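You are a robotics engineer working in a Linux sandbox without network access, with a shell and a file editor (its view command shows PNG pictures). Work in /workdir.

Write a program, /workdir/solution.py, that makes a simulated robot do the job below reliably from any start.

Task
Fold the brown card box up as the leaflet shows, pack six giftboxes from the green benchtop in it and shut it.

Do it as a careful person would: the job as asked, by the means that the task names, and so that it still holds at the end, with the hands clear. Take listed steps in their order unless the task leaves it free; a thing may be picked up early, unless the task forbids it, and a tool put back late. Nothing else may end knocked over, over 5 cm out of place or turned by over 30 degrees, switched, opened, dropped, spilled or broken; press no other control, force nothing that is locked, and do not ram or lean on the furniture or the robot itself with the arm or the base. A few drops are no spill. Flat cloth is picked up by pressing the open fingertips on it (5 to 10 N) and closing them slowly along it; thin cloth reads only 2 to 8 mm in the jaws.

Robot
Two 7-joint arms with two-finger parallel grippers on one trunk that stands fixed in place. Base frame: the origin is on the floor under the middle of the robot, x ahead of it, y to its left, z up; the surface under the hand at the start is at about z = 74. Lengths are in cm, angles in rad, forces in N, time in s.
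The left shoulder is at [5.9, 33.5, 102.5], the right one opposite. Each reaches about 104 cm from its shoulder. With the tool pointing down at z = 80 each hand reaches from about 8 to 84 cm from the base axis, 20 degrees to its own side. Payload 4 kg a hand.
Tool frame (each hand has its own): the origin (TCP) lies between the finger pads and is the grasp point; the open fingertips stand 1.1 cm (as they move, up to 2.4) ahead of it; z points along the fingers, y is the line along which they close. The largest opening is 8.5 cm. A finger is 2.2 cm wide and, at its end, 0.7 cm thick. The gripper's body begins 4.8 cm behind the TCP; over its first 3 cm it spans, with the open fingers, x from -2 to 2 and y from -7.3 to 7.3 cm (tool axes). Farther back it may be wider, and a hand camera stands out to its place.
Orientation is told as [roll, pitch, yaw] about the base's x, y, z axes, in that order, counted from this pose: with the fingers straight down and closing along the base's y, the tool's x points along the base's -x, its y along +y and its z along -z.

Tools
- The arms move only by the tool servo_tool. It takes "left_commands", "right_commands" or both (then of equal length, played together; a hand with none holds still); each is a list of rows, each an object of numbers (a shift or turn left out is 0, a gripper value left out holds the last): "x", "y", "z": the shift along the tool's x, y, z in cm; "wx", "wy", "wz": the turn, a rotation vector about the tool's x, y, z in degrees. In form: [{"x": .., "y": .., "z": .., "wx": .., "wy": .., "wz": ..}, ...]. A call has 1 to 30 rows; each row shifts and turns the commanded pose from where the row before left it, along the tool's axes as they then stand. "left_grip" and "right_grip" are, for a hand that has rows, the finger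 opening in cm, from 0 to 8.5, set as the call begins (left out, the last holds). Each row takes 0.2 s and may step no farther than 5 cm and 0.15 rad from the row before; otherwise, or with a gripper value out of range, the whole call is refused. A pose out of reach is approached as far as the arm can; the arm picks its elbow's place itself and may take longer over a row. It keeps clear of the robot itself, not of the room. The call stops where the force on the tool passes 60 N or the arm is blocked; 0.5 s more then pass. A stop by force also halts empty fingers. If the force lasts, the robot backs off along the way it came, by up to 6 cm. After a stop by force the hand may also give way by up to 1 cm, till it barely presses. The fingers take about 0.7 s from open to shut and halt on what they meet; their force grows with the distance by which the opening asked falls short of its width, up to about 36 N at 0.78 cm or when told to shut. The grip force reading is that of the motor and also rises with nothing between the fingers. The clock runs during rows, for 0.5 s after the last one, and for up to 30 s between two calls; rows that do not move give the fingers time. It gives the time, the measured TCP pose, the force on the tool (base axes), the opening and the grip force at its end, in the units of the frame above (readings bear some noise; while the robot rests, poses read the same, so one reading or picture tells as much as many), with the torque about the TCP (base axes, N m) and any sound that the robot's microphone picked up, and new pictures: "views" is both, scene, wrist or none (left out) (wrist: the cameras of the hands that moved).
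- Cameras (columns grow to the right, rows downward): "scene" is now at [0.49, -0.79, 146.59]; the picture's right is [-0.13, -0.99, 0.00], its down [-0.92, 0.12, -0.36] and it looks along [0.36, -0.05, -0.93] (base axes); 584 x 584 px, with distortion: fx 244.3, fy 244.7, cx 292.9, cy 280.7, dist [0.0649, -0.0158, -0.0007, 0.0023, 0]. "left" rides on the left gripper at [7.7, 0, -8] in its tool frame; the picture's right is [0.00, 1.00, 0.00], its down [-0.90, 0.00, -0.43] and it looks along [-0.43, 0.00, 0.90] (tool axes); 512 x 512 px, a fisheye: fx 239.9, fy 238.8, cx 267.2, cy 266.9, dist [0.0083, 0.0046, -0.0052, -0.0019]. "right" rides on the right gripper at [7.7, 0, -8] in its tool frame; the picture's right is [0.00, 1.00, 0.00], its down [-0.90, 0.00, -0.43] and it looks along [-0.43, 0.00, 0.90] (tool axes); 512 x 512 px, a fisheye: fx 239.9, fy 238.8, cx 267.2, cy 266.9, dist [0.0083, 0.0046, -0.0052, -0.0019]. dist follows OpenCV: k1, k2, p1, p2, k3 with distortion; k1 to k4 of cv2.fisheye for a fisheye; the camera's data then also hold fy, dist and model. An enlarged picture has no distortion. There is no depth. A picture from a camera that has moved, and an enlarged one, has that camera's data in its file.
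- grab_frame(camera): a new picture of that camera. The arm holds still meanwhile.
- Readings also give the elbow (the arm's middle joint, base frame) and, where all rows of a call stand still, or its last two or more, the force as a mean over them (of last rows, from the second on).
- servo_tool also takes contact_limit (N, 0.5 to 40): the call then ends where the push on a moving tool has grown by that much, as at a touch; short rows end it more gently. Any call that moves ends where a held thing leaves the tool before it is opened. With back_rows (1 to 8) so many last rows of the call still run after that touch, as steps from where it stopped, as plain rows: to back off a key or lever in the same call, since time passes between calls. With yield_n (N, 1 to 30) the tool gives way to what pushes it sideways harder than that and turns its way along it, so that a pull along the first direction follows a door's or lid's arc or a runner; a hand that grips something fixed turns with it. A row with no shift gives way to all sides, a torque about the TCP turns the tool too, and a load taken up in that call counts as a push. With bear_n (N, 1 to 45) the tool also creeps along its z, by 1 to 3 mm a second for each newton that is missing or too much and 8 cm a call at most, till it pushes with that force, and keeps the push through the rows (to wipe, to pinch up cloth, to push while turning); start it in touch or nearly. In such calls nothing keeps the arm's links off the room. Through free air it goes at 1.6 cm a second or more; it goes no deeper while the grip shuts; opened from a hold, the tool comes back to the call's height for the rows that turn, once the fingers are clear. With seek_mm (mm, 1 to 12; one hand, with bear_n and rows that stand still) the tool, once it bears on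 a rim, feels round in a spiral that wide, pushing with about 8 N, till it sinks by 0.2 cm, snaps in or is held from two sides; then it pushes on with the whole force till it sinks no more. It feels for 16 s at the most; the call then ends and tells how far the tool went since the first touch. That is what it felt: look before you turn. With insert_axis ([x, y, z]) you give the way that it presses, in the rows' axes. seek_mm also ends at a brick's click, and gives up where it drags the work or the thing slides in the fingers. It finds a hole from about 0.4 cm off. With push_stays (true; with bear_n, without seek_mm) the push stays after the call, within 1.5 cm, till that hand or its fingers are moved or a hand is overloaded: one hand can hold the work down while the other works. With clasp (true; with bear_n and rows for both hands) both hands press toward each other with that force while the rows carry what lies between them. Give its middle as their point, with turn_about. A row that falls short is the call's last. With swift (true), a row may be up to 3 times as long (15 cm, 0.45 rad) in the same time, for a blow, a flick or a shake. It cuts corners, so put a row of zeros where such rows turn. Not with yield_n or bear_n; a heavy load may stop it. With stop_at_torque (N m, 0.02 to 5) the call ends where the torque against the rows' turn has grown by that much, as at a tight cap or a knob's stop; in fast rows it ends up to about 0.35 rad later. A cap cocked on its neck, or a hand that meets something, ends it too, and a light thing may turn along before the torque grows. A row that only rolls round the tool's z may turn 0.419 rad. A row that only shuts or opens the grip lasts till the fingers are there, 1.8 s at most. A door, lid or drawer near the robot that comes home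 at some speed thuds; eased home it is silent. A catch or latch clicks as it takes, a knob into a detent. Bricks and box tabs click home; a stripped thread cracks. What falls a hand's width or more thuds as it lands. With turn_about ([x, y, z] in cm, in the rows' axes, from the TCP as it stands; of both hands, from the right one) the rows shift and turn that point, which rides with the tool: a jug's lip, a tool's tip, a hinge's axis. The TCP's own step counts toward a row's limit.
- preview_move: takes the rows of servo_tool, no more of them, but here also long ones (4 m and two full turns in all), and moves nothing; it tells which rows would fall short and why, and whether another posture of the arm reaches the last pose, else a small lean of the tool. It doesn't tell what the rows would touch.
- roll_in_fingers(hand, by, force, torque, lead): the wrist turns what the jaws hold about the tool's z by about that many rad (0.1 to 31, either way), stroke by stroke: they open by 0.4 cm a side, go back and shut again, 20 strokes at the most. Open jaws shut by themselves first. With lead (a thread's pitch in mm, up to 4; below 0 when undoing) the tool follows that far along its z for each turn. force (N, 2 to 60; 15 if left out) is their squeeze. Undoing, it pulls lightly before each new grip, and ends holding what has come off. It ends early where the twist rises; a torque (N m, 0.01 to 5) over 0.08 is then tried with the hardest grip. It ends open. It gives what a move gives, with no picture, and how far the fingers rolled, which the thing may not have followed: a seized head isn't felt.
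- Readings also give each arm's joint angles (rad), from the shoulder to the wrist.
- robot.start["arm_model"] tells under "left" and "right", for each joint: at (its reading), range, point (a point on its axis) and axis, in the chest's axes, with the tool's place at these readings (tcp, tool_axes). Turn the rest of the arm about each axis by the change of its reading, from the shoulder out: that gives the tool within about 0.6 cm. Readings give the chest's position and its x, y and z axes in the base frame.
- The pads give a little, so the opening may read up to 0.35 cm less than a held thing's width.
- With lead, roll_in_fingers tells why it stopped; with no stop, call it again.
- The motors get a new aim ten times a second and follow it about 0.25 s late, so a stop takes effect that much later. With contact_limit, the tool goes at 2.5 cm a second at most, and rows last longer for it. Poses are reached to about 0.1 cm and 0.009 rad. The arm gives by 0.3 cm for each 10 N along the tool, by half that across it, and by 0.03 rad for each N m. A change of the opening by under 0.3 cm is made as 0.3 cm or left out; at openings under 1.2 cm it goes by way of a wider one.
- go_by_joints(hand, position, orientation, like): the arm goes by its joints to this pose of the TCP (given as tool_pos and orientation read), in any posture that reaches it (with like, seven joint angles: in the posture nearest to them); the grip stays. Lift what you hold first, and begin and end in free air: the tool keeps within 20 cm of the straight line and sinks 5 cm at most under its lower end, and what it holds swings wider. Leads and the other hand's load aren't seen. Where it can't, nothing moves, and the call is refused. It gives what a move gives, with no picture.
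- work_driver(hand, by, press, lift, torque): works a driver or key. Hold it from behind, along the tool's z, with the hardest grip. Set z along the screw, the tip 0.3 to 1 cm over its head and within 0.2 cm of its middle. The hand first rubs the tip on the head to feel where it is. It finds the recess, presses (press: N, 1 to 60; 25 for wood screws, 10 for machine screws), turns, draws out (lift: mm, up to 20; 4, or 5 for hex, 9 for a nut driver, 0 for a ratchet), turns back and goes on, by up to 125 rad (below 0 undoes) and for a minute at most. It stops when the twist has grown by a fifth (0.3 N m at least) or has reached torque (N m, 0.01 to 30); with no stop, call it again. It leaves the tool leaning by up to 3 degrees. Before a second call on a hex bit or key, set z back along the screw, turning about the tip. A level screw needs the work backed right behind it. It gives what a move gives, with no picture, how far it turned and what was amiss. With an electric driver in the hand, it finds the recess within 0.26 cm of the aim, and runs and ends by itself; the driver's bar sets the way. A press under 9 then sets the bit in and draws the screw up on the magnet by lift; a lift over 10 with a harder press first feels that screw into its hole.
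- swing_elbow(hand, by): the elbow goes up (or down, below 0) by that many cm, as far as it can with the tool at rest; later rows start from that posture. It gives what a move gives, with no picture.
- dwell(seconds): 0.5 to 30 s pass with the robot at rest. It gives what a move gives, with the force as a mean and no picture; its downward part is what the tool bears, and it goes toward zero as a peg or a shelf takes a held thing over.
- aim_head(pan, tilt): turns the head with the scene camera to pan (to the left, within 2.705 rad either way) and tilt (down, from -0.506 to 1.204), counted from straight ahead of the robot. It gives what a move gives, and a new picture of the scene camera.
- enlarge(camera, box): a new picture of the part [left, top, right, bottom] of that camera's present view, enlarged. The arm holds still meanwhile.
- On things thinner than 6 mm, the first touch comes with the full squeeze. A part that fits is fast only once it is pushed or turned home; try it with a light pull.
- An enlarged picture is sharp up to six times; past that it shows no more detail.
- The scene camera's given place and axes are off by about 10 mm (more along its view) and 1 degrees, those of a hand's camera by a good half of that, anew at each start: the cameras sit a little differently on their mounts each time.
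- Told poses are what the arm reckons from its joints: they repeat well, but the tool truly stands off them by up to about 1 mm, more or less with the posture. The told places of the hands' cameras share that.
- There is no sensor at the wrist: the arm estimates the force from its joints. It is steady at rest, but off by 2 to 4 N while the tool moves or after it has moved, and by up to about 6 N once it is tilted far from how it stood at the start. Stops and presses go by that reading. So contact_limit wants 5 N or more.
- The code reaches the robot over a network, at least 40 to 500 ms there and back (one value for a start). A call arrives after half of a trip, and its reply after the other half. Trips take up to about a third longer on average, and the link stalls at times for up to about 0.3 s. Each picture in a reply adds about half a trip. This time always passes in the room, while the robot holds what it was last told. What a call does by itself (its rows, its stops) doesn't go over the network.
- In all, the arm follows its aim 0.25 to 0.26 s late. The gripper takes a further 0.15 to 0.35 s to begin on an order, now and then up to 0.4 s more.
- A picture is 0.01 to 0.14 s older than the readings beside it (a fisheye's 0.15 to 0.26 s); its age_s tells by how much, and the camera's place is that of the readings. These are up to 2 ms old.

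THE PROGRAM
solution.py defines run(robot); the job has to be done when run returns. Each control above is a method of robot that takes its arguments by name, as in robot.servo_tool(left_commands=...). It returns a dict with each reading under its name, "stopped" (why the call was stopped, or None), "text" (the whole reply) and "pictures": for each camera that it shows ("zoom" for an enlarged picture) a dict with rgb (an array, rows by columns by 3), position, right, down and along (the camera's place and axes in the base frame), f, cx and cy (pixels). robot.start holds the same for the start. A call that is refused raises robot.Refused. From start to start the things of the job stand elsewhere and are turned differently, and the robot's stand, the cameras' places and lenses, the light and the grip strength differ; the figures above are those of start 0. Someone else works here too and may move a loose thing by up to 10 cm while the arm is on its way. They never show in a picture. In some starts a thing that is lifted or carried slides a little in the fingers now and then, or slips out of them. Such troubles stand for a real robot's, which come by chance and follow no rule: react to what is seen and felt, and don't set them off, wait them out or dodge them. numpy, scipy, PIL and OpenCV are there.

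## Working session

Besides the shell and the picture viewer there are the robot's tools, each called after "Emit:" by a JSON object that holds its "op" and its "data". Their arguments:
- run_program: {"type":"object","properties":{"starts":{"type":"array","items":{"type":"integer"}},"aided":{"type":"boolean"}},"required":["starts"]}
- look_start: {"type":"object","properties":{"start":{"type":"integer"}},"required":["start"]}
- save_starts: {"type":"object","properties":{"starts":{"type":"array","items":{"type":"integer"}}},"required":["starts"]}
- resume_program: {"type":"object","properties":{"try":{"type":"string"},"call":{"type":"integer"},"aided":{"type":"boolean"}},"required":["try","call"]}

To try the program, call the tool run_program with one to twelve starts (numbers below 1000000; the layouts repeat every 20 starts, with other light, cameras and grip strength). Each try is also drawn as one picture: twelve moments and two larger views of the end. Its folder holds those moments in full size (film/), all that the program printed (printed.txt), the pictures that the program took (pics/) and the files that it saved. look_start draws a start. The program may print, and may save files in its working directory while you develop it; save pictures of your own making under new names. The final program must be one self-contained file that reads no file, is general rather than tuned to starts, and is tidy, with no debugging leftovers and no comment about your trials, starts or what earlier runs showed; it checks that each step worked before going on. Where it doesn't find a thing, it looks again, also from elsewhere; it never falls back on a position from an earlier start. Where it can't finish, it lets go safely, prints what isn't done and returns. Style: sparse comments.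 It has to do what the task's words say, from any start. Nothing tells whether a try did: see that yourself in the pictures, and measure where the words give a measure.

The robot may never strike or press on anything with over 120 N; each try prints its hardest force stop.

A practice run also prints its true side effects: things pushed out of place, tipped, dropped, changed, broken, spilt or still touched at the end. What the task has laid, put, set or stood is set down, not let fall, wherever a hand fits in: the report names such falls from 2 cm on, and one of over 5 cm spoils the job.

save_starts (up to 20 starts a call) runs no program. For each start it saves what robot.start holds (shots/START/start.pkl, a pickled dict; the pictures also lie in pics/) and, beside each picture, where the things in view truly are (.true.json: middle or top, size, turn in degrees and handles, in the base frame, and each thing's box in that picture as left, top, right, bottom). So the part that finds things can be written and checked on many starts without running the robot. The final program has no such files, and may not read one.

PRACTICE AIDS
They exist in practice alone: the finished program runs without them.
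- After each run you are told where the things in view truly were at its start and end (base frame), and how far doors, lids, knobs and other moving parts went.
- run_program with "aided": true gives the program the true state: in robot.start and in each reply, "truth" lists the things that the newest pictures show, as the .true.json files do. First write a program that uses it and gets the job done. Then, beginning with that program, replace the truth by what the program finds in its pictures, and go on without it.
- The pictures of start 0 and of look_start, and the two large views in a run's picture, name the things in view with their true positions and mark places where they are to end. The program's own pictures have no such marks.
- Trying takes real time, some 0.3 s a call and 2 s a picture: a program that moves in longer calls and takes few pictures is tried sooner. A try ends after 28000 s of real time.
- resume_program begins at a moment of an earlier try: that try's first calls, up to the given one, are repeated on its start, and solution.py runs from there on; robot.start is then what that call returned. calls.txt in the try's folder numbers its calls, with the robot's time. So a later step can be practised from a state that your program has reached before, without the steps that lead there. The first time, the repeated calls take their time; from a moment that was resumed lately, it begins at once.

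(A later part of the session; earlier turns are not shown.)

View /workdir/pics/sheet.png

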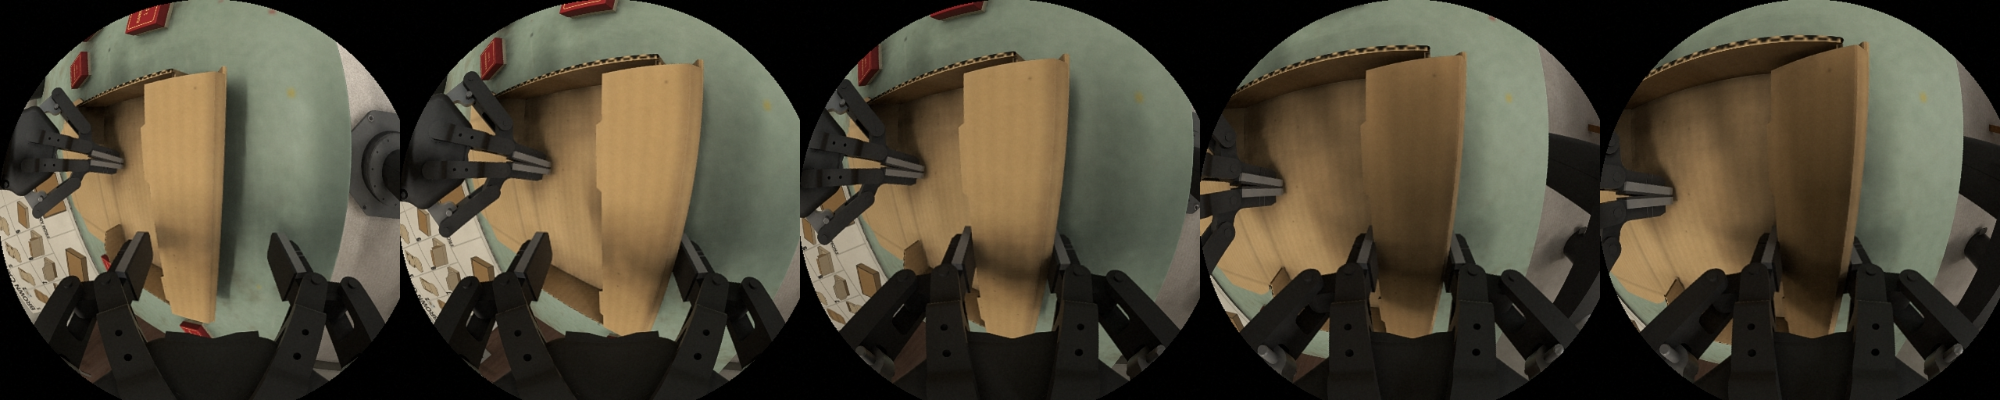

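```bash
cd /workdir; ls src dev runs | head -150; wc src/*
```

```text
dev:
arm.py
b_eyes_stub.py
c_job_v1.py
col.py
e1.py
e2.py
e3.py
e4.py
e5.py
fitk.py
last.sh
lays.pkl
lib.py
logs.sh
mk.sh
off.py
r1.py
reach.py
rect.py
sheet.py
st1.py
st2.py
st2b.py
st3.py
st4.py
st5.py
t1.py
t2.py
t3.py
t4.py
t5.py
t6.py
t7.py
t8.py
vs.py
x.py

runs:
002_start12
003_start0
004_start0
005_start0
006_start0
007_start0
008_start0
009_start0
010_start0
011_start0
012_start0
013_start0
014_start0
015_start0
016_start0
017_start0
018_start0
019_start0
020_start0
021_start0
022_start0
023_start0
024_start0
025_start0
026_start0
027_start0
028_start0
029_start0
030_start0
031_start0
032_start0
033_start0
034_start0
035_start0
036_start0
036_start1
036_start2
036_start3
037_start0
038_start0
039_start0
040_start0
041_start1
041_start13
041_start17
041_start3
042_start0
042_start3
043_start3
044_start3
045_start3
046_start3
047_start3

src:
a_base.py
b_eyes.py
c_job.py
dbg.py
mk.sh
res.py
x_exp.py
x_lift.py
x_res.py
  197  1123  8332 src/a_base.py
  322  2331 17389 src/b_eyes.py
  608  4108 30287 src/c_job.py
  118   941  7695 src/dbg.py
    2    14   122 src/mk.sh
    7    56   458 src/res.py
   13    85  2556 src/x_exp.py
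   17   134   927 src/x_lift.py
    3    45  6381 src/x_res.py
 1287  8837 74147 total
```

```bash
cd /workdir; cat src/a_base.py
```

```text
"""Fold a roll-end mailer box, pack six giftboxes in it and shut it.

Poses are fingertip poses in the box's frame: u toward the lid, v to the left, z up from the bench (cm, degrees).
A hand, and the side of the box next to it, is named by its sign: +1 left, -1 right.
"""
from contextlib import suppress
from functools import partial

import cv2
import numpy as np
from scipy import ndimage
from scipy.spatial.transform import Rotation

X, Y, Z = np.eye(3)
DOWN = np.diag([-1.0, 1.0, -1.0])
NAME = {1: 'left', -1: 'right'}
BOTH = (1, -1)
ramp = np.interp


class Blocked(Exception):
    """A move was stopped, fell short or missed; the step can be tried again."""


class GiveUp(Exception):
    """A step could not be done."""


def vec(*a):
    return np.array(a, float)


def cs(deg):
    return np.cos(np.radians(deg)), np.sin(np.radians(deg))


def rot(axis, deg):
    return cv2.Rodrigues(np.asarray(axis, float) * np.radians(deg))[0]


def rotvec(R):
    return Rotation.from_matrix(R).as_rotvec()


def aim(fwd=0, side=0, yaw=0):
    """Tool pointing down, its body leaning toward the robot by fwd and to the left by side."""
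    return rot(X, -side) @ rot(Y, -fwd) @ rot(Z, yaw) @ DOWN


def tip_length(opening):
    return np.sqrt(5.75 ** 2 - (opening / 2 - 0.57) ** 2) - 3.3


def stand_off(normal, R):
    """How far the shut fingertips, with the ledge behind them, reach toward a face with this normal."""
    x, y, z = normal @ R
    return 1.1 * abs(x) + max(0.6 * abs(y), 1.3 * abs(y) + 0.7 * z)


def hand_room(tip, R, opening, points):
    """Room between points and the fingers, their links, the wrist and the camera; below 0 where they meet."""
    local = (points - tip) @ R
    local[:, 1] = np.abs(local[:, 1])
    parts = (((-1.1, -1, -4.3), (1.1, opening / 2 + 1.3, 0)), ((-2.2, -9, -10), (2.2, 6.3, -4.3)),
             ((-4.7, -9, -30), (4.7, 4.7, -10)), ((0, -9, -14), (10.5, 3.5, -7.5)))
    return min(np.maximum(low - local, local - high).max(1).min() for low, high in parts)


class Arms:
    """Turns fingertip paths in the box's frame into servo rows."""

    def __init__(self, robot):
        self.robot, self.reply = robot, robot.start
        self.command = {h: self.tool(h) for h in BOTH}
        self.grip = {h: float(np.clip(self.width(h), 0, 8.5)) for h in BOTH}
        self.shoulder = {h: vec(*robot.start['chest position']) + robot.start['arm_model'][NAME[h]]['point'][1]
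                         for h in BOTH}
        self.origin, self.axes, self.heard = vec(0, 0, 0), np.eye(3), ''

    def tool(self, h):
        turn = Rotation.from_euler('xyz', self.reply[NAME[h] + '_orientation']).as_matrix()
        return vec(*self.reply[NAME[h] + '_tool_pos']), turn @ DOWN

    def width(self, h):
        return self.reply[NAME[h] + '_width']

    def force(self, h):
        return vec(*self.reply[NAME[h] + '_force']) @ self.axes

    def to_base(self, tip, R, opening=0):
        R = self.axes @ R
        return self.origin + self.axes @ np.asarray(tip, float) - R[:, 2] * tip_length(opening), R

    def from_base(self, p, R, opening=0):
        return (p + R[:, 2] * tip_length(opening) - self.origin) @ self.axes, self.axes.T @ R

    def pose(self, h, commanded=False):
        return self.from_base(*(self.command[h] if commanded else self.tool(h)), self.grip[h])

    def margin(self, h, tip, R):
        """Room, in cm, that a pose leaves to the arm's reach, its wrist's bend and the mast."""
        p, R = self.to_base(tip, R)
        wrist = p - 31 * R[:, 2] - self.shoulder[h]
        far = np.linalg.norm(wrist)
        out = wrist / far
        up = Z - out * out[2]
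        up /= np.linalg.norm(up)
        along = np.clip((42.1 ** 2 - 31.4 ** 2 + far ** 2) / (2 * far), -42, 42)
        elbows = [along * out + np.sqrt(42.1 ** 2 - along ** 2) * rot(out, a) @ up for a in (-28, 0, 28)]
        bend = min(np.arccos(np.clip((wrist - e) @ R[:, 2] / 31.4, -1, 1)) for e in elbows)
        mast = min(np.hypot(*(p - 31 * R[:, 2])[:2]), np.hypot(*(p - 15 * R[:, 2])[:2]) - 3)
        return min(far - 24.3, 72.5 - far, (2.04 - bend) * 25, mast - 10)

    def choose(self, options, paths):
        """The first option whose paths leave enough room, else the one that leaves most."""
        rooms = []
        for option in options:
            rooms.append(min(self.margin(h, *pose) for h, path in paths(*option).items() for pose in path))
            if rooms[-1] > 4:
                break
        return options[int(np.argmax(rooms))]

    def rows(self, h, path, step):
        poses, (p, R) = [], self.command[h]
        for tip, turn in path:
            q, Q = self.to_base(tip, turn, self.grip[h])
            w = rotvec(R.T @ Q)
            n = int(np.ceil(max(np.linalg.norm(q - p) / step, np.linalg.norm(w) / 0.14, 0.5)))
            poses += [(p + (q - p) * k / n, R @ rot(w, np.degrees(k / n))) for k in range(1, n + 1)]
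            p, R = q, Q
        return poses

    def play(self, paths, grip=None, step=4.0, carrying=False, **limits):
        if grip is not None:
            self.grip.update({h: float(grip) for h in paths})
        poses = {h: self.rows(h, path, step) for h, path in paths.items()}
        count, first = max(map(len, poses.values())), 0
        poses = {h: p + p[-1:] * (count - len(p)) for h, p in poses.items()}
        while first < count:
            call = dict(limits)
            for h in poses:
                rows = call[NAME[h] + '_commands'] = []
                for q, Q in poses[h][first:first + 30]:
                    p, R = self.command[h]
                    change = np.r_[(q - p) @ R, np.degrees(rotvec(R.T @ Q))]
                    rows.append(dict(zip(('x', 'y', 'z', 'wx', 'wy', 'wz'), change.tolist())))
                    self.command[h] = q, Q
                if grip is not None and first == 0:
                    call[NAME[h] + '_grip'] = float(grip)
            self.reply = self.robot.servo_tool(**call)
            self.heard += str(self.reply.get('heard', ''))
            if 'left the tool' in (self.reply['stopped'] or '') and not carrying:
                # Card sliding out from between the fingers is no reason to stop, nor to ease the other hand's press.
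                gaps = sum(np.linalg.norm([q - self.tool(h)[0] for q, _ in poses[h][first:first + 30]], axis=1)
                           for h in poses)
                rest = {h: [self.from_base(*pose, self.grip[h]) for pose in poses[h][first + int(gaps.argmin()):]]
                        if h in poses else [self.pose(h, True)] for h in BOTH}
                self.command = {h: self.tool(h) for h in BOTH}
                return self.play(rest, None, step, **limits)
            self.check(poses)
            first += 30

    def check(self, hands):
        def short(h):
            (p, R), (q, Q) = self.command[h], self.tool(h)
            return (np.linalg.norm(p - q) > 0.8 + 0.1 * np.linalg.norm(self.force(h))
                    or np.linalg.norm(rotvec(R.T @ Q)) > 0.12)

        if self.reply['stopped'] or any(map(short, hands)):
            self.command.update({h: self.tool(h) for h in (BOTH if self.reply['stopped'] else hands)})
            raise Blocked(self.reply['stopped'] or 'a hand fell short')

    def move(self, h, path, grip=None, step=4.0, **options):
        self.play({h: path}, grip, step, **options)

    def wait(self, seconds):
        self.reply = self.robot.dwell(seconds=seconds)

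    def lifted(self, h, z):
        tip, R = self.pose(h, True)
        return vec(tip[0], tip[1], max(z, tip[2])), R

    def press(self, h, spot, R, newtons, sideways=0.04):
        """Set the shut fingertips on a spot and press, without dragging it."""
        tip = vec(*spot) + Z * stand_off(Z, R)
        self.move(h, [(tip + 4 * Z, R)] + [(tip + 0.7 * Z, R)] * 2, grip=0, step=2.5)
        zero = self.force(h)
        tip = tip - 0.55 * Z
        for last in (False, False, True):
            self.move(h, [(tip, R)] * 2, step=0.3)
            felt = self.force(h) - zero
            if not last:
                gain = sideways * np.clip(newtons / max(felt[2], 5), 1, 2.5)
                tip = tip + vec(gain * felt[0], gain * felt[1], -0.036 * (newtons - felt[2]))
        if felt[2] < 0.5 * newtons:
            raise Blocked('found nothing to press on')
        return self.pose(h)[0][2] - stand_off(Z, R)
```

```bash
cd /workdir; cat src/b_eyes.py
```

```text
CARD, HALF = 0.25, 0.125
BASE_U, BASE_V, EAR_U, WING_V = 7.15, 10.15, 6.85, 9.7
WALL, RIM, LID = 3.91, 4.075, 13.28
GIFTS, GIFT, GIFT_HEIGHT = 6, 4.2, 1.6
BENCH = 74.0  # roughly; it is measured before the work begins
CARD_TINT = vec(0.26, 0.205)  # log(R/G) and log(G/B) of the card, less those of the bench


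def mirrored(*corners):
    return corners + tuple((u, -v) for u, v in corners[::-1])


def slab(corners, low, high):
    """Points round the lower and the upper face of a flat piece, anticlockwise."""
    corners = vec(*corners)
    if cv2.contourArea(corners.astype(np.float32), True) < 0:
        corners = corners[::-1]
    ring = np.vstack([np.linspace(a, b, int(np.linalg.norm(b - a) / 0.6) + 1, endpoint=False)
                      for a, b in zip(corners, np.roll(corners, -1, 0))])
    return np.stack([np.c_[ring, np.full(len(ring), z)] for z in (low, high)])


def blank_panels():
    """Each panel's parent, a point on its crease, the way it lies from there, and its outline."""
    yield 'tilt', None, X * BASE_U, -X, mirrored((-BASE_U, BASE_V), (BASE_U, BASE_V))
    yield 'front wall', 'tilt', X * -BASE_U, -X, mirrored((-11.1, BASE_V), (-BASE_U, BASE_V))
    yield 'wall top', 'front wall', X * -11.1, -X, mirrored((-11.75, 9.9), (-11.1, 9.9))
    yield 'inner wall', 'wall top', X * -11.75, -X, mirrored(
        (-15.55, 3.7), (-15.85, 4.1), (-15.85, 7), (-15.55, 7.4), (-15.55, 9.57), (-11.75, 9.85))
    yield 'back wall', 'tilt', X * BASE_U, X, mirrored((BASE_U, BASE_V), (11.06, BASE_V))
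    yield 'lid', 'back wall', X * 11.06, X, mirrored((11.06, WING_V), (24.34, WING_V))
    yield 'lid flap', 'lid', X * 24.34, X, mirrored((24.34, 9.25), (27.4, 8.03))
    for h in BOTH:
        side, flip = NAME[h] + ' side', vec(1, h)
        yield side, 'tilt', Y * h * BASE_V, Y * h, flip * [(-EAR_U, BASE_V), (EAR_U, BASE_V), (EAR_U, 14.05), (-EAR_U, 14.05)]
        for end, name, tip in ((-1, ' front ear', 11.9), (1, ' back ear', 11.42)):
            yield NAME[h] + name, side, X * end * EAR_U, X * end, vec(end, h) * [
                (EAR_U, 10.45), (tip, 10.45), (tip, 12.9), (tip - 1.9, 13.85), (EAR_U, 13.85)]
        yield NAME[h] + ' lid wing', 'lid', Y * h * WING_V, Y * h, flip * [
            (11.55, WING_V), (23.5, WING_V), (22.6, 12.8), (15.1, 12.8), (13.15, 11.85), (12.05, 10.85)]


PANELS = {name: (parent, crease + HALF * Z, np.cross(way, Z), slab(outline, 0, CARD))
          for name, parent, crease, way, outline in blank_panels()}
GIFT_SLAB = slab(mirrored((-GIFT / 2, GIFT / 2), (GIFT / 2, GIFT / 2)), 0.3, GIFT_HEIGHT)
POSE = {'x': 2, 'y': 2, 'yaw': 5}
MOUNT = {h: {(h, i): 0.5 if i < 3 else 0.7 for i in range(6)} for h in BOTH}


def panel_frames(box):
    frames = {None: (rot(Z, box['yaw']), vec(box['x'], box['y'], box['z']))}
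    for name, (parent, crease, axis, _) in PANELS.items():
        (R, t), turn = frames[parent], rot(axis, box[name])
        frames[name] = R @ turn, t + R @ (crease - turn @ crease)
    return frames


def box_slabs(box):
    frames = panel_frames(box)
    return [panel[3] @ frames[name][0].T + frames[name][1] for name, panel in PANELS.items()]


def gift_slabs(gift):
    R = rot(Z, gift['yaw']) @ rot(Y, gift.get('pitch', 0))
    return [(GIFT_SLAB - Z * GIFT_HEIGHT / 2) @ R.T + vec(gift['x'], gift['y'], gift['z'] + GIFT_HEIGHT / 2)]


def sample(image, pixels):
    return ndimage.map_coordinates(image, [pixels[..., 1], pixels[..., 0]], order=1)


class Shot:
    """A hand camera's picture, with each pixel's vote (-1 to 1) for being card and for being giftbox."""

    def __init__(self, hand, picture, opening):
        self.hand, self.picture = hand, picture
        self.axes = np.column_stack([picture[k] for k in ('right', 'down', 'along')])
        rgb = cv2.GaussianBlur(picture['rgb'].astype(np.float32), (0, 0), 0.7)
        self.light = np.log(rgb + 4)
        tint = self.light[..., :2] - self.light[..., 1:]
        lit = tint[rgb.max(2) > 70]
        counts = ndimage.gaussian_filter(np.histogram2d(*lit.T, 100, [(-0.3, 0.7)] * 2)[0], 1.5)
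        a, b = np.round(CARD_TINT * 100).astype(int)
        both = counts[:38, :60] * (np.sqrt(counts[a:a + 38, b:b + 60]) + 0.01)
        tint -= np.argwhere(both == both.max())[0] / 100 - 0.295
        seen = np.clip((rgb.max(2) - 38) / 20, 0, 1)
        self.red = seen * np.clip((tint[..., 0] - tint[..., 1] - 0.5) / 0.2, -1, 1)
        warm = np.clip(3 * (tint @ vec(1, 2) / (CARD_TINT @ vec(1, 2)) - 0.5), -1, 1)
        self.card = seen * warm * np.clip((0.4 - tint[..., 0] + tint[..., 1]) / 0.15, 0, 1)
        rows, columns = np.indices(seen.shape)
        top = ramp(np.abs(columns - picture['cx']) / picture['f'], [0.18, 0.4, 0.95] + opening * vec(0.067, 0.06, 0.02),
                   [0.05, 0.27, 0.5])
        gripper = (rows - picture['cy']) / picture['f'] > top
        self.card[gripper] = np.maximum(self.card[gripper], 0)

    def project(self, points, state):
        p, mount = self.picture, [state[key] for key in MOUNT[self.hand]]
        ray = (points - p['position'] - self.axes @ mount[:3]) @ self.axes @ rot(mount[3:], 1)
        off = np.hypot(ray[..., 0], ray[..., 1]) + 1e-9
        angle = np.minimum(np.arctan2(off, ray[..., 2]), 1.45)
        angle = angle * np.polyval([*p['dist'][::-1], 1], angle ** 2)
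        return ray[..., :2] * (angle / off)[..., None] * (p['f'], p['fy']) + (p['cx'], p['cy'])

    def silhouette(self, slabs, state):
        mask = np.zeros(self.card.shape, np.uint8)
        for low, high in (self.project(s, state) for s in slabs):
            for share in np.linspace(0, 1, min(int(np.abs(high - low).max()) // 2 + 2, 12)):
                cv2.fillPoly(mask, [np.round(16 * (low + share * (high - low))).astype(np.int32)], 1, shift=4)
        return mask

    def edges(self, slabs, state, layer, reach):
        """The slabs' outline points, their normals, and how far off along these the picture has its edge."""
        mask, rings = self.silhouette(slabs, state), [self.project(s, state) for s in slabs]
        start, end = np.hstack(rings), np.hstack([np.roll(ring, -1, 1) for ring in rings])
        middle, normal = (start + end) / 2, (end - start)[0] @ [[0, -1], [1, 0]]
        length = np.linalg.norm(normal, axis=1)
        normal /= length[:, None] + 1e-9
        centre, thick = middle.mean(0), np.abs(((middle[1] - middle[0]) * normal).sum(1))[:, None] / 2 + 2.5
        ahead, behind = (sample(mask, centre + way * thick * normal) for way in (1, -1))
        normal *= np.where(ahead > 0, -1, 1)[:, None]
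        index = np.flatnonzero((ahead * behind == 0) & (length > 1.5))
        face, normal = (((middle[1] - middle[0]) * normal).sum(1) > 0)[index].astype(int), normal[index]
        middle = middle[face, index]
        steps = np.arange(-reach - 3, reach + 3.1, 0.5)
        votes = sample(getattr(self, layer), middle[:, None] + steps[:, None] * normal[:, None])
        runs = ndimage.uniform_filter1d(votes, 5, axis=1)
        inside, outside = runs[:, 2:-10], runs[:, 10:-2]
        best = (inside - outside - 0.3 * np.abs(steps[6:-6]) / reach).argmax(1)
        rows = np.arange(len(best))
        window = votes[rows[:, None], best[:, None] + np.arange(13)]
        offset = steps[best + 6] + window.sum(1) / 4 - (window[:, :2].mean(1) + window[:, -2:].mean(1)) * 13 / 8
        clear = (inside[rows, best] > 0.5) & (outside[rows, best] < -0.5)
        return (face[clear], index[clear]), normal[clear], offset[clear]


def fit(shots, state, model, spread, layer='card', reaches=(14, 7, 4, 3)):
    """Adjust the keys of spread, each by about its value there, till the model's outline lies on the pictures' edges."""
    state, keys, scale = dict(state), list(spread), vec(*spread.values())
    moved = np.zeros(len(keys))

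    def middles(state):
        return np.hstack([(s + np.roll(s, -1, 1)) / 2 for s in model(state)])

    for reach in np.repeat(reaches, 2):
        found = [shot.edges(model(state), state, layer, reach) for shot in shots]
        trials = [state] + [{**state, key: state[key] + 0.01} for key in keys]
        depth = np.array([np.concatenate([(shot.project(points[which], trial) * normal).sum(1)
                                          for shot, (which, normal, _) in zip(shots, found)])
                          for trial, points in zip(trials, map(middles, trials))])
        slopes, offset = (depth[1:] - depth[0]).T * scale / 0.01, np.concatenate([f[2] for f in found])
        step = np.zeros(len(keys))
        for _ in range(4):
            weighted = slopes.T * 0.3 / (1 + ((offset - slopes @ step) / (0.3 * reach)) ** 2)
            step = np.linalg.solve(weighted @ slopes + np.eye(len(keys)), weighted @ offset - moved)
        moved += step
        state.update({key: state[key] + change for key, change in zip(keys, step * scale)})
    return state


def overlap(shots, state, model, layer='card'):
    """The votes within the model's outline: their sum, and their share of all that are cast there."""
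    votes = np.concatenate([getattr(shot, layer)[shot.silhouette(model(state), state) > 0] for shot in shots])
    return votes.sum(), votes.sum() / (np.abs(votes).sum() + 200)


def search(shots, box, far, turns):
    """Rough poses, best first, that put the panels on card and their surroundings off it."""
    here = {**box, 'x': 0, 'y': 0, 'yaw': 0}
    on = np.vstack([(s[1, ::5] - s[1].mean(0)) * 0.75 + s[1].mean(0) for s in box_slabs(here)])
    ring = np.vstack([slab(mirrored((-7 - d, 10 + d), (27 + d, 10 + d)), box['z'], 0)[0, ::5] for d in (2, 5.5, 10)])
    shifts = np.stack(np.meshgrid(*[np.arange(-far, far + 0.1, 1.5)] * 2, [0]), -1).reshape(-1, 1, 3) + (box['x'], box['y'], 0)
    scores = np.zeros((len(turns), len(shifts)))
    for shot in shots:
        covered = cv2.dilate(shot.silhouette(box_slabs(box), box), np.ones((9, 9)))
        off = ring[sample(covered, shot.project(ring @ rot(Z, box['yaw']).T + (box['x'], box['y'], 0), box)) == 0]
        for row, turn in zip(scores, turns):
            for points, sign in ((on, 1), (off, -1)):
                votes = sample(shot.card, shot.project(points @ rot(Z, box['yaw'] + turn).T + shifts, box))
                row += sign * votes.sum(1) / max(len(points), 1)
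    best = np.argsort(-scores.max(1))[:3]
    return [{**box, 'yaw': box['yaw'] + turns[k], **dict(zip('xy', shifts[scores[k].argmax(), 0]))} for k in best]


def settle(shots, box, free):
    """The box that best explains the pictures, near a guess; the angles named in free may be far from it."""
    box = fit(shots, box, box_slabs, POSE, reaches=(14, 7))
    for name in free:
        guess = box[name]
        box[name] = max(np.r_[guess, 0:151:6], key=lambda angle: (
            overlap(shots, {**box, name: angle}, box_slabs)[0] - 2 * abs(angle - guess)))
    loose = {name: 2 for name in PANELS if box[name] and name not in free}
    fitted = fit(shots, box, box_slabs, {**POSE, **loose, **dict.fromkeys(free, 10)}, reaches=(10, 5, 3))
    return {**fitted, **{name: box[name] for name in loose}}


def locate(shots, box, free, far, turns):
    found = [settle(shots, guess, free) for guess in [box] + search(shots, box, far, turns)]
    scores = vec(*[overlap(shots, guess, box_slabs)[0] for guess in found])
    return found[np.flatnonzero(scores >= scores.max() - 30)[0]]


def ear_angle(shots, box, name):
    """Inside the box an ear has no outline against the bench, but its cut edge shows as a dark line."""
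    end, h = np.sign(PANELS[name][3][0, 0, :2])
    tip = np.abs(PANELS[name][3][0, :, 0]).max()
    u = np.linspace(EAR_U + 0.8, tip - 0.2, 30)
    edge = np.c_[end * u, h * ramp(u, [tip - 1.9, tip], [13.85, 12.9]), np.full(30, HALF)]
    dark = [cv2.morphologyEx(shot.light[..., 0], cv2.MORPH_BLACKHAT, np.ones((9, 9))) for shot in shots]
    R, t = panel_frames(box)['tilt']
    slot = slab([(-6.8, 3.5 * h), (-6.8, 7.7 * h), (-6, 7.7 * h), (-6, 3.5 * h)], 0, CARD) @ R.T + t
    dark = [image * (1 - shot.silhouette([slot], box)) for shot, image in zip(shots, dark)]

    def darkness(angle):
        R, t = panel_frames({**box, name: angle})[name]
        return sum(np.sqrt(sample(image, shot.project(edge @ R.T + t, box))).mean() for shot, image in zip(shots, dark))

    return max(range(-40, 151, 2), key=darkness)


def fit_gift(shots, box, gift, others=(), **spread):
    """A giftbox's pose near a guess, and how well (0 to 1) the pictures bear it out."""
    beside = [s for other in others for s in gift_slabs(other)]
    state = fit(shots, {**box, **gift}, lambda g: gift_slabs(g) + beside, {'x': 1, 'y': 1, 'yaw': 10, **spread}, 'red',
                (8, 4, 3))
    filled = overlap(shots, state, gift_slabs, 'red')[1]
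    offsets = np.concatenate([shot.edges(gift_slabs(state), state, 'red', 4)[2] for shot in shots])
    return {key: state[key] for key in gift}, filled, (np.abs(offsets) < 1.5).sum() / len(shots) / GIFT_SLAB.shape[1]


def spot_gifts(shots, box, cell=0.3, far=42):
    """The giftboxes that lie flat round the box and in it."""
    steps = np.arange(-far, far, cell)
    grid = np.stack(np.meshgrid(steps + box['x'], steps + box['y'], box['z'] + GIFT_HEIGHT, indexing='ij'), -1)[:, :, 0]
    votes, weights = 0, 1e-12
    for shot in shots:
        red = sample(shot.red, shot.project(grid, box))
        weight = np.abs(red) / np.linalg.norm(grid - shot.picture['position'], axis=2) ** 4
        votes, weights = votes + red * weight, weights + weight
    votes = np.maximum(votes / weights, 0).astype(np.float32)
    patch = np.stack(np.meshgrid(*[np.arange(-12, 13) * cell] * 2, indexing='ij'), -1)
    scores = []
    for yaw in range(0, 90, 10):
        out = np.abs(patch @ rot(Z, yaw)[:2, :2]).max(2) - GIFT / 2
        inside, ring = out < 0, (out > 0) & (out < 0.7)
        scores.append(cv2.filter2D(votes, -1, inside / inside.sum() - 0.5 * ring / ring.sum()))
    yaws, scores, guesses = 10.0 * np.argmax(scores, 0), np.max(scores, 0), []
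    while scores.max() > 0.35 and len(guesses) < 14:
        at = np.unravel_index(scores.argmax(), scores.shape)
        packed = in_tray(box, grid[at])
        guesses.append({'x': grid[at][0], 'y': grid[at][1], 'z': box['z'] + CARD * packed, 'yaw': yaws[at]})
        scores[np.linalg.norm(grid - grid[at], axis=2) < 3.8] = 0
    gifts = []
    for guess in guesses:
        shot = max(shots, key=lambda s: overlap([s], {**box, **guess}, gift_slabs, 'red')[0])
        gift, filled, rim = fit_gift([shot], box, guess, [g for g in guesses if g is not guess])
        if filled > 0.35 and rim > 0.3:
            gifts.append(gift)
    return gifts


def in_tray(box, point):
    u, v = (vec(point[0] - box['x'], point[1] - box['y'], 0) @ rot(Z, box['yaw']))[:2]
    return abs(u) < BASE_U and abs(v) < BASE_V


def apart(a, b, per_degree=0.0):
    return np.hypot(a['x'] - b['x'], a['y'] - b['y']) + per_degree * abs(a['yaw'] - b['yaw'])


class Eyes:
    """Keeps track of the box's pose and crease angles, of the cameras' mounts and of the giftboxes."""

    def __init__(self, robot, arms):
        self.robot, self.arms, self.gifts = robot, arms, []
        self.shots = [self.shot(h, robot.start) for h in BOTH]
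        self.box = dict.fromkeys(['yaw', *PANELS, *MOUNT[1], *MOUNT[-1]], 0.0)
        x, y, _ = np.mean([arms.tool(h)[0] for h in BOTH], 0)
        self.box.update(x=x, y=y, z=BENCH)

    def shot(self, h, reply):
        return Shot(h, reply['pictures'][NAME[h]], self.arms.width(h))

    def grab(self):
        self.shots = [self.shot(h, self.robot.grab_frame(camera=NAME[h])) for h in BOTH]
        return self.shots

    def track(self, free=(), wide=False):
        """Find the box in the last pictures, and measure the angles named in free; tells whether it was found."""
        ears = [name for name in free if name.endswith('ear')]
        free = [name for name in free if name not in ears]
        box = settle(self.shots, self.box, free)
        if wide:
            box = locate(self.shots, self.box, free, 27, range(-48, 49, 6))
        elif apart(box, self.box, 0.2) > 1 or overlap(self.shots, box, box_slabs)[1] < 0.88:
            box = locate(self.shots, self.box, free, 12, range(-30, 31, 5))
        if overlap(self.shots, box, box_slabs)[1] < 0.55:
            return False
        for name in ears:
            box[name] = ear_angle([s for s in self.shots if name.startswith(NAME[s.hand])], box, name)
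        self.box.update(box)
        return True

    def calibrate(self, shots, **spread):
        """Fit the cameras' mounts to several views of the flat blank; tells whether all the views agree."""
        box = fit(shots, self.box, box_slabs, {**POSE, **MOUNT[1], **MOUNT[-1], **spread})
        agreed = all(overlap([shot], box, box_slabs)[1] > 0.85 for shot in shots)
        if agreed:
            self.box.update(box)
        return agreed

    def find_gifts(self):
        """Those seen now, and those seen before whose places on the bench may be hidden."""
        seen = spot_gifts(self.shots, self.box)
        hidden = [g for g in self.gifts if g['z'] < self.box['z'] + HALF and all(apart(g, s) > 3 for s in seen)]
        hidden.sort(key=lambda g: -overlap(self.shots, {**self.box, **g}, gift_slabs, 'red')[1])
        self.gifts = seen + hidden[:max(GIFTS - len(seen), 0)]
        return seen

    def forget(self, gift):
        self.gifts = [g for g in self.gifts if apart(g, gift) > 2]
```

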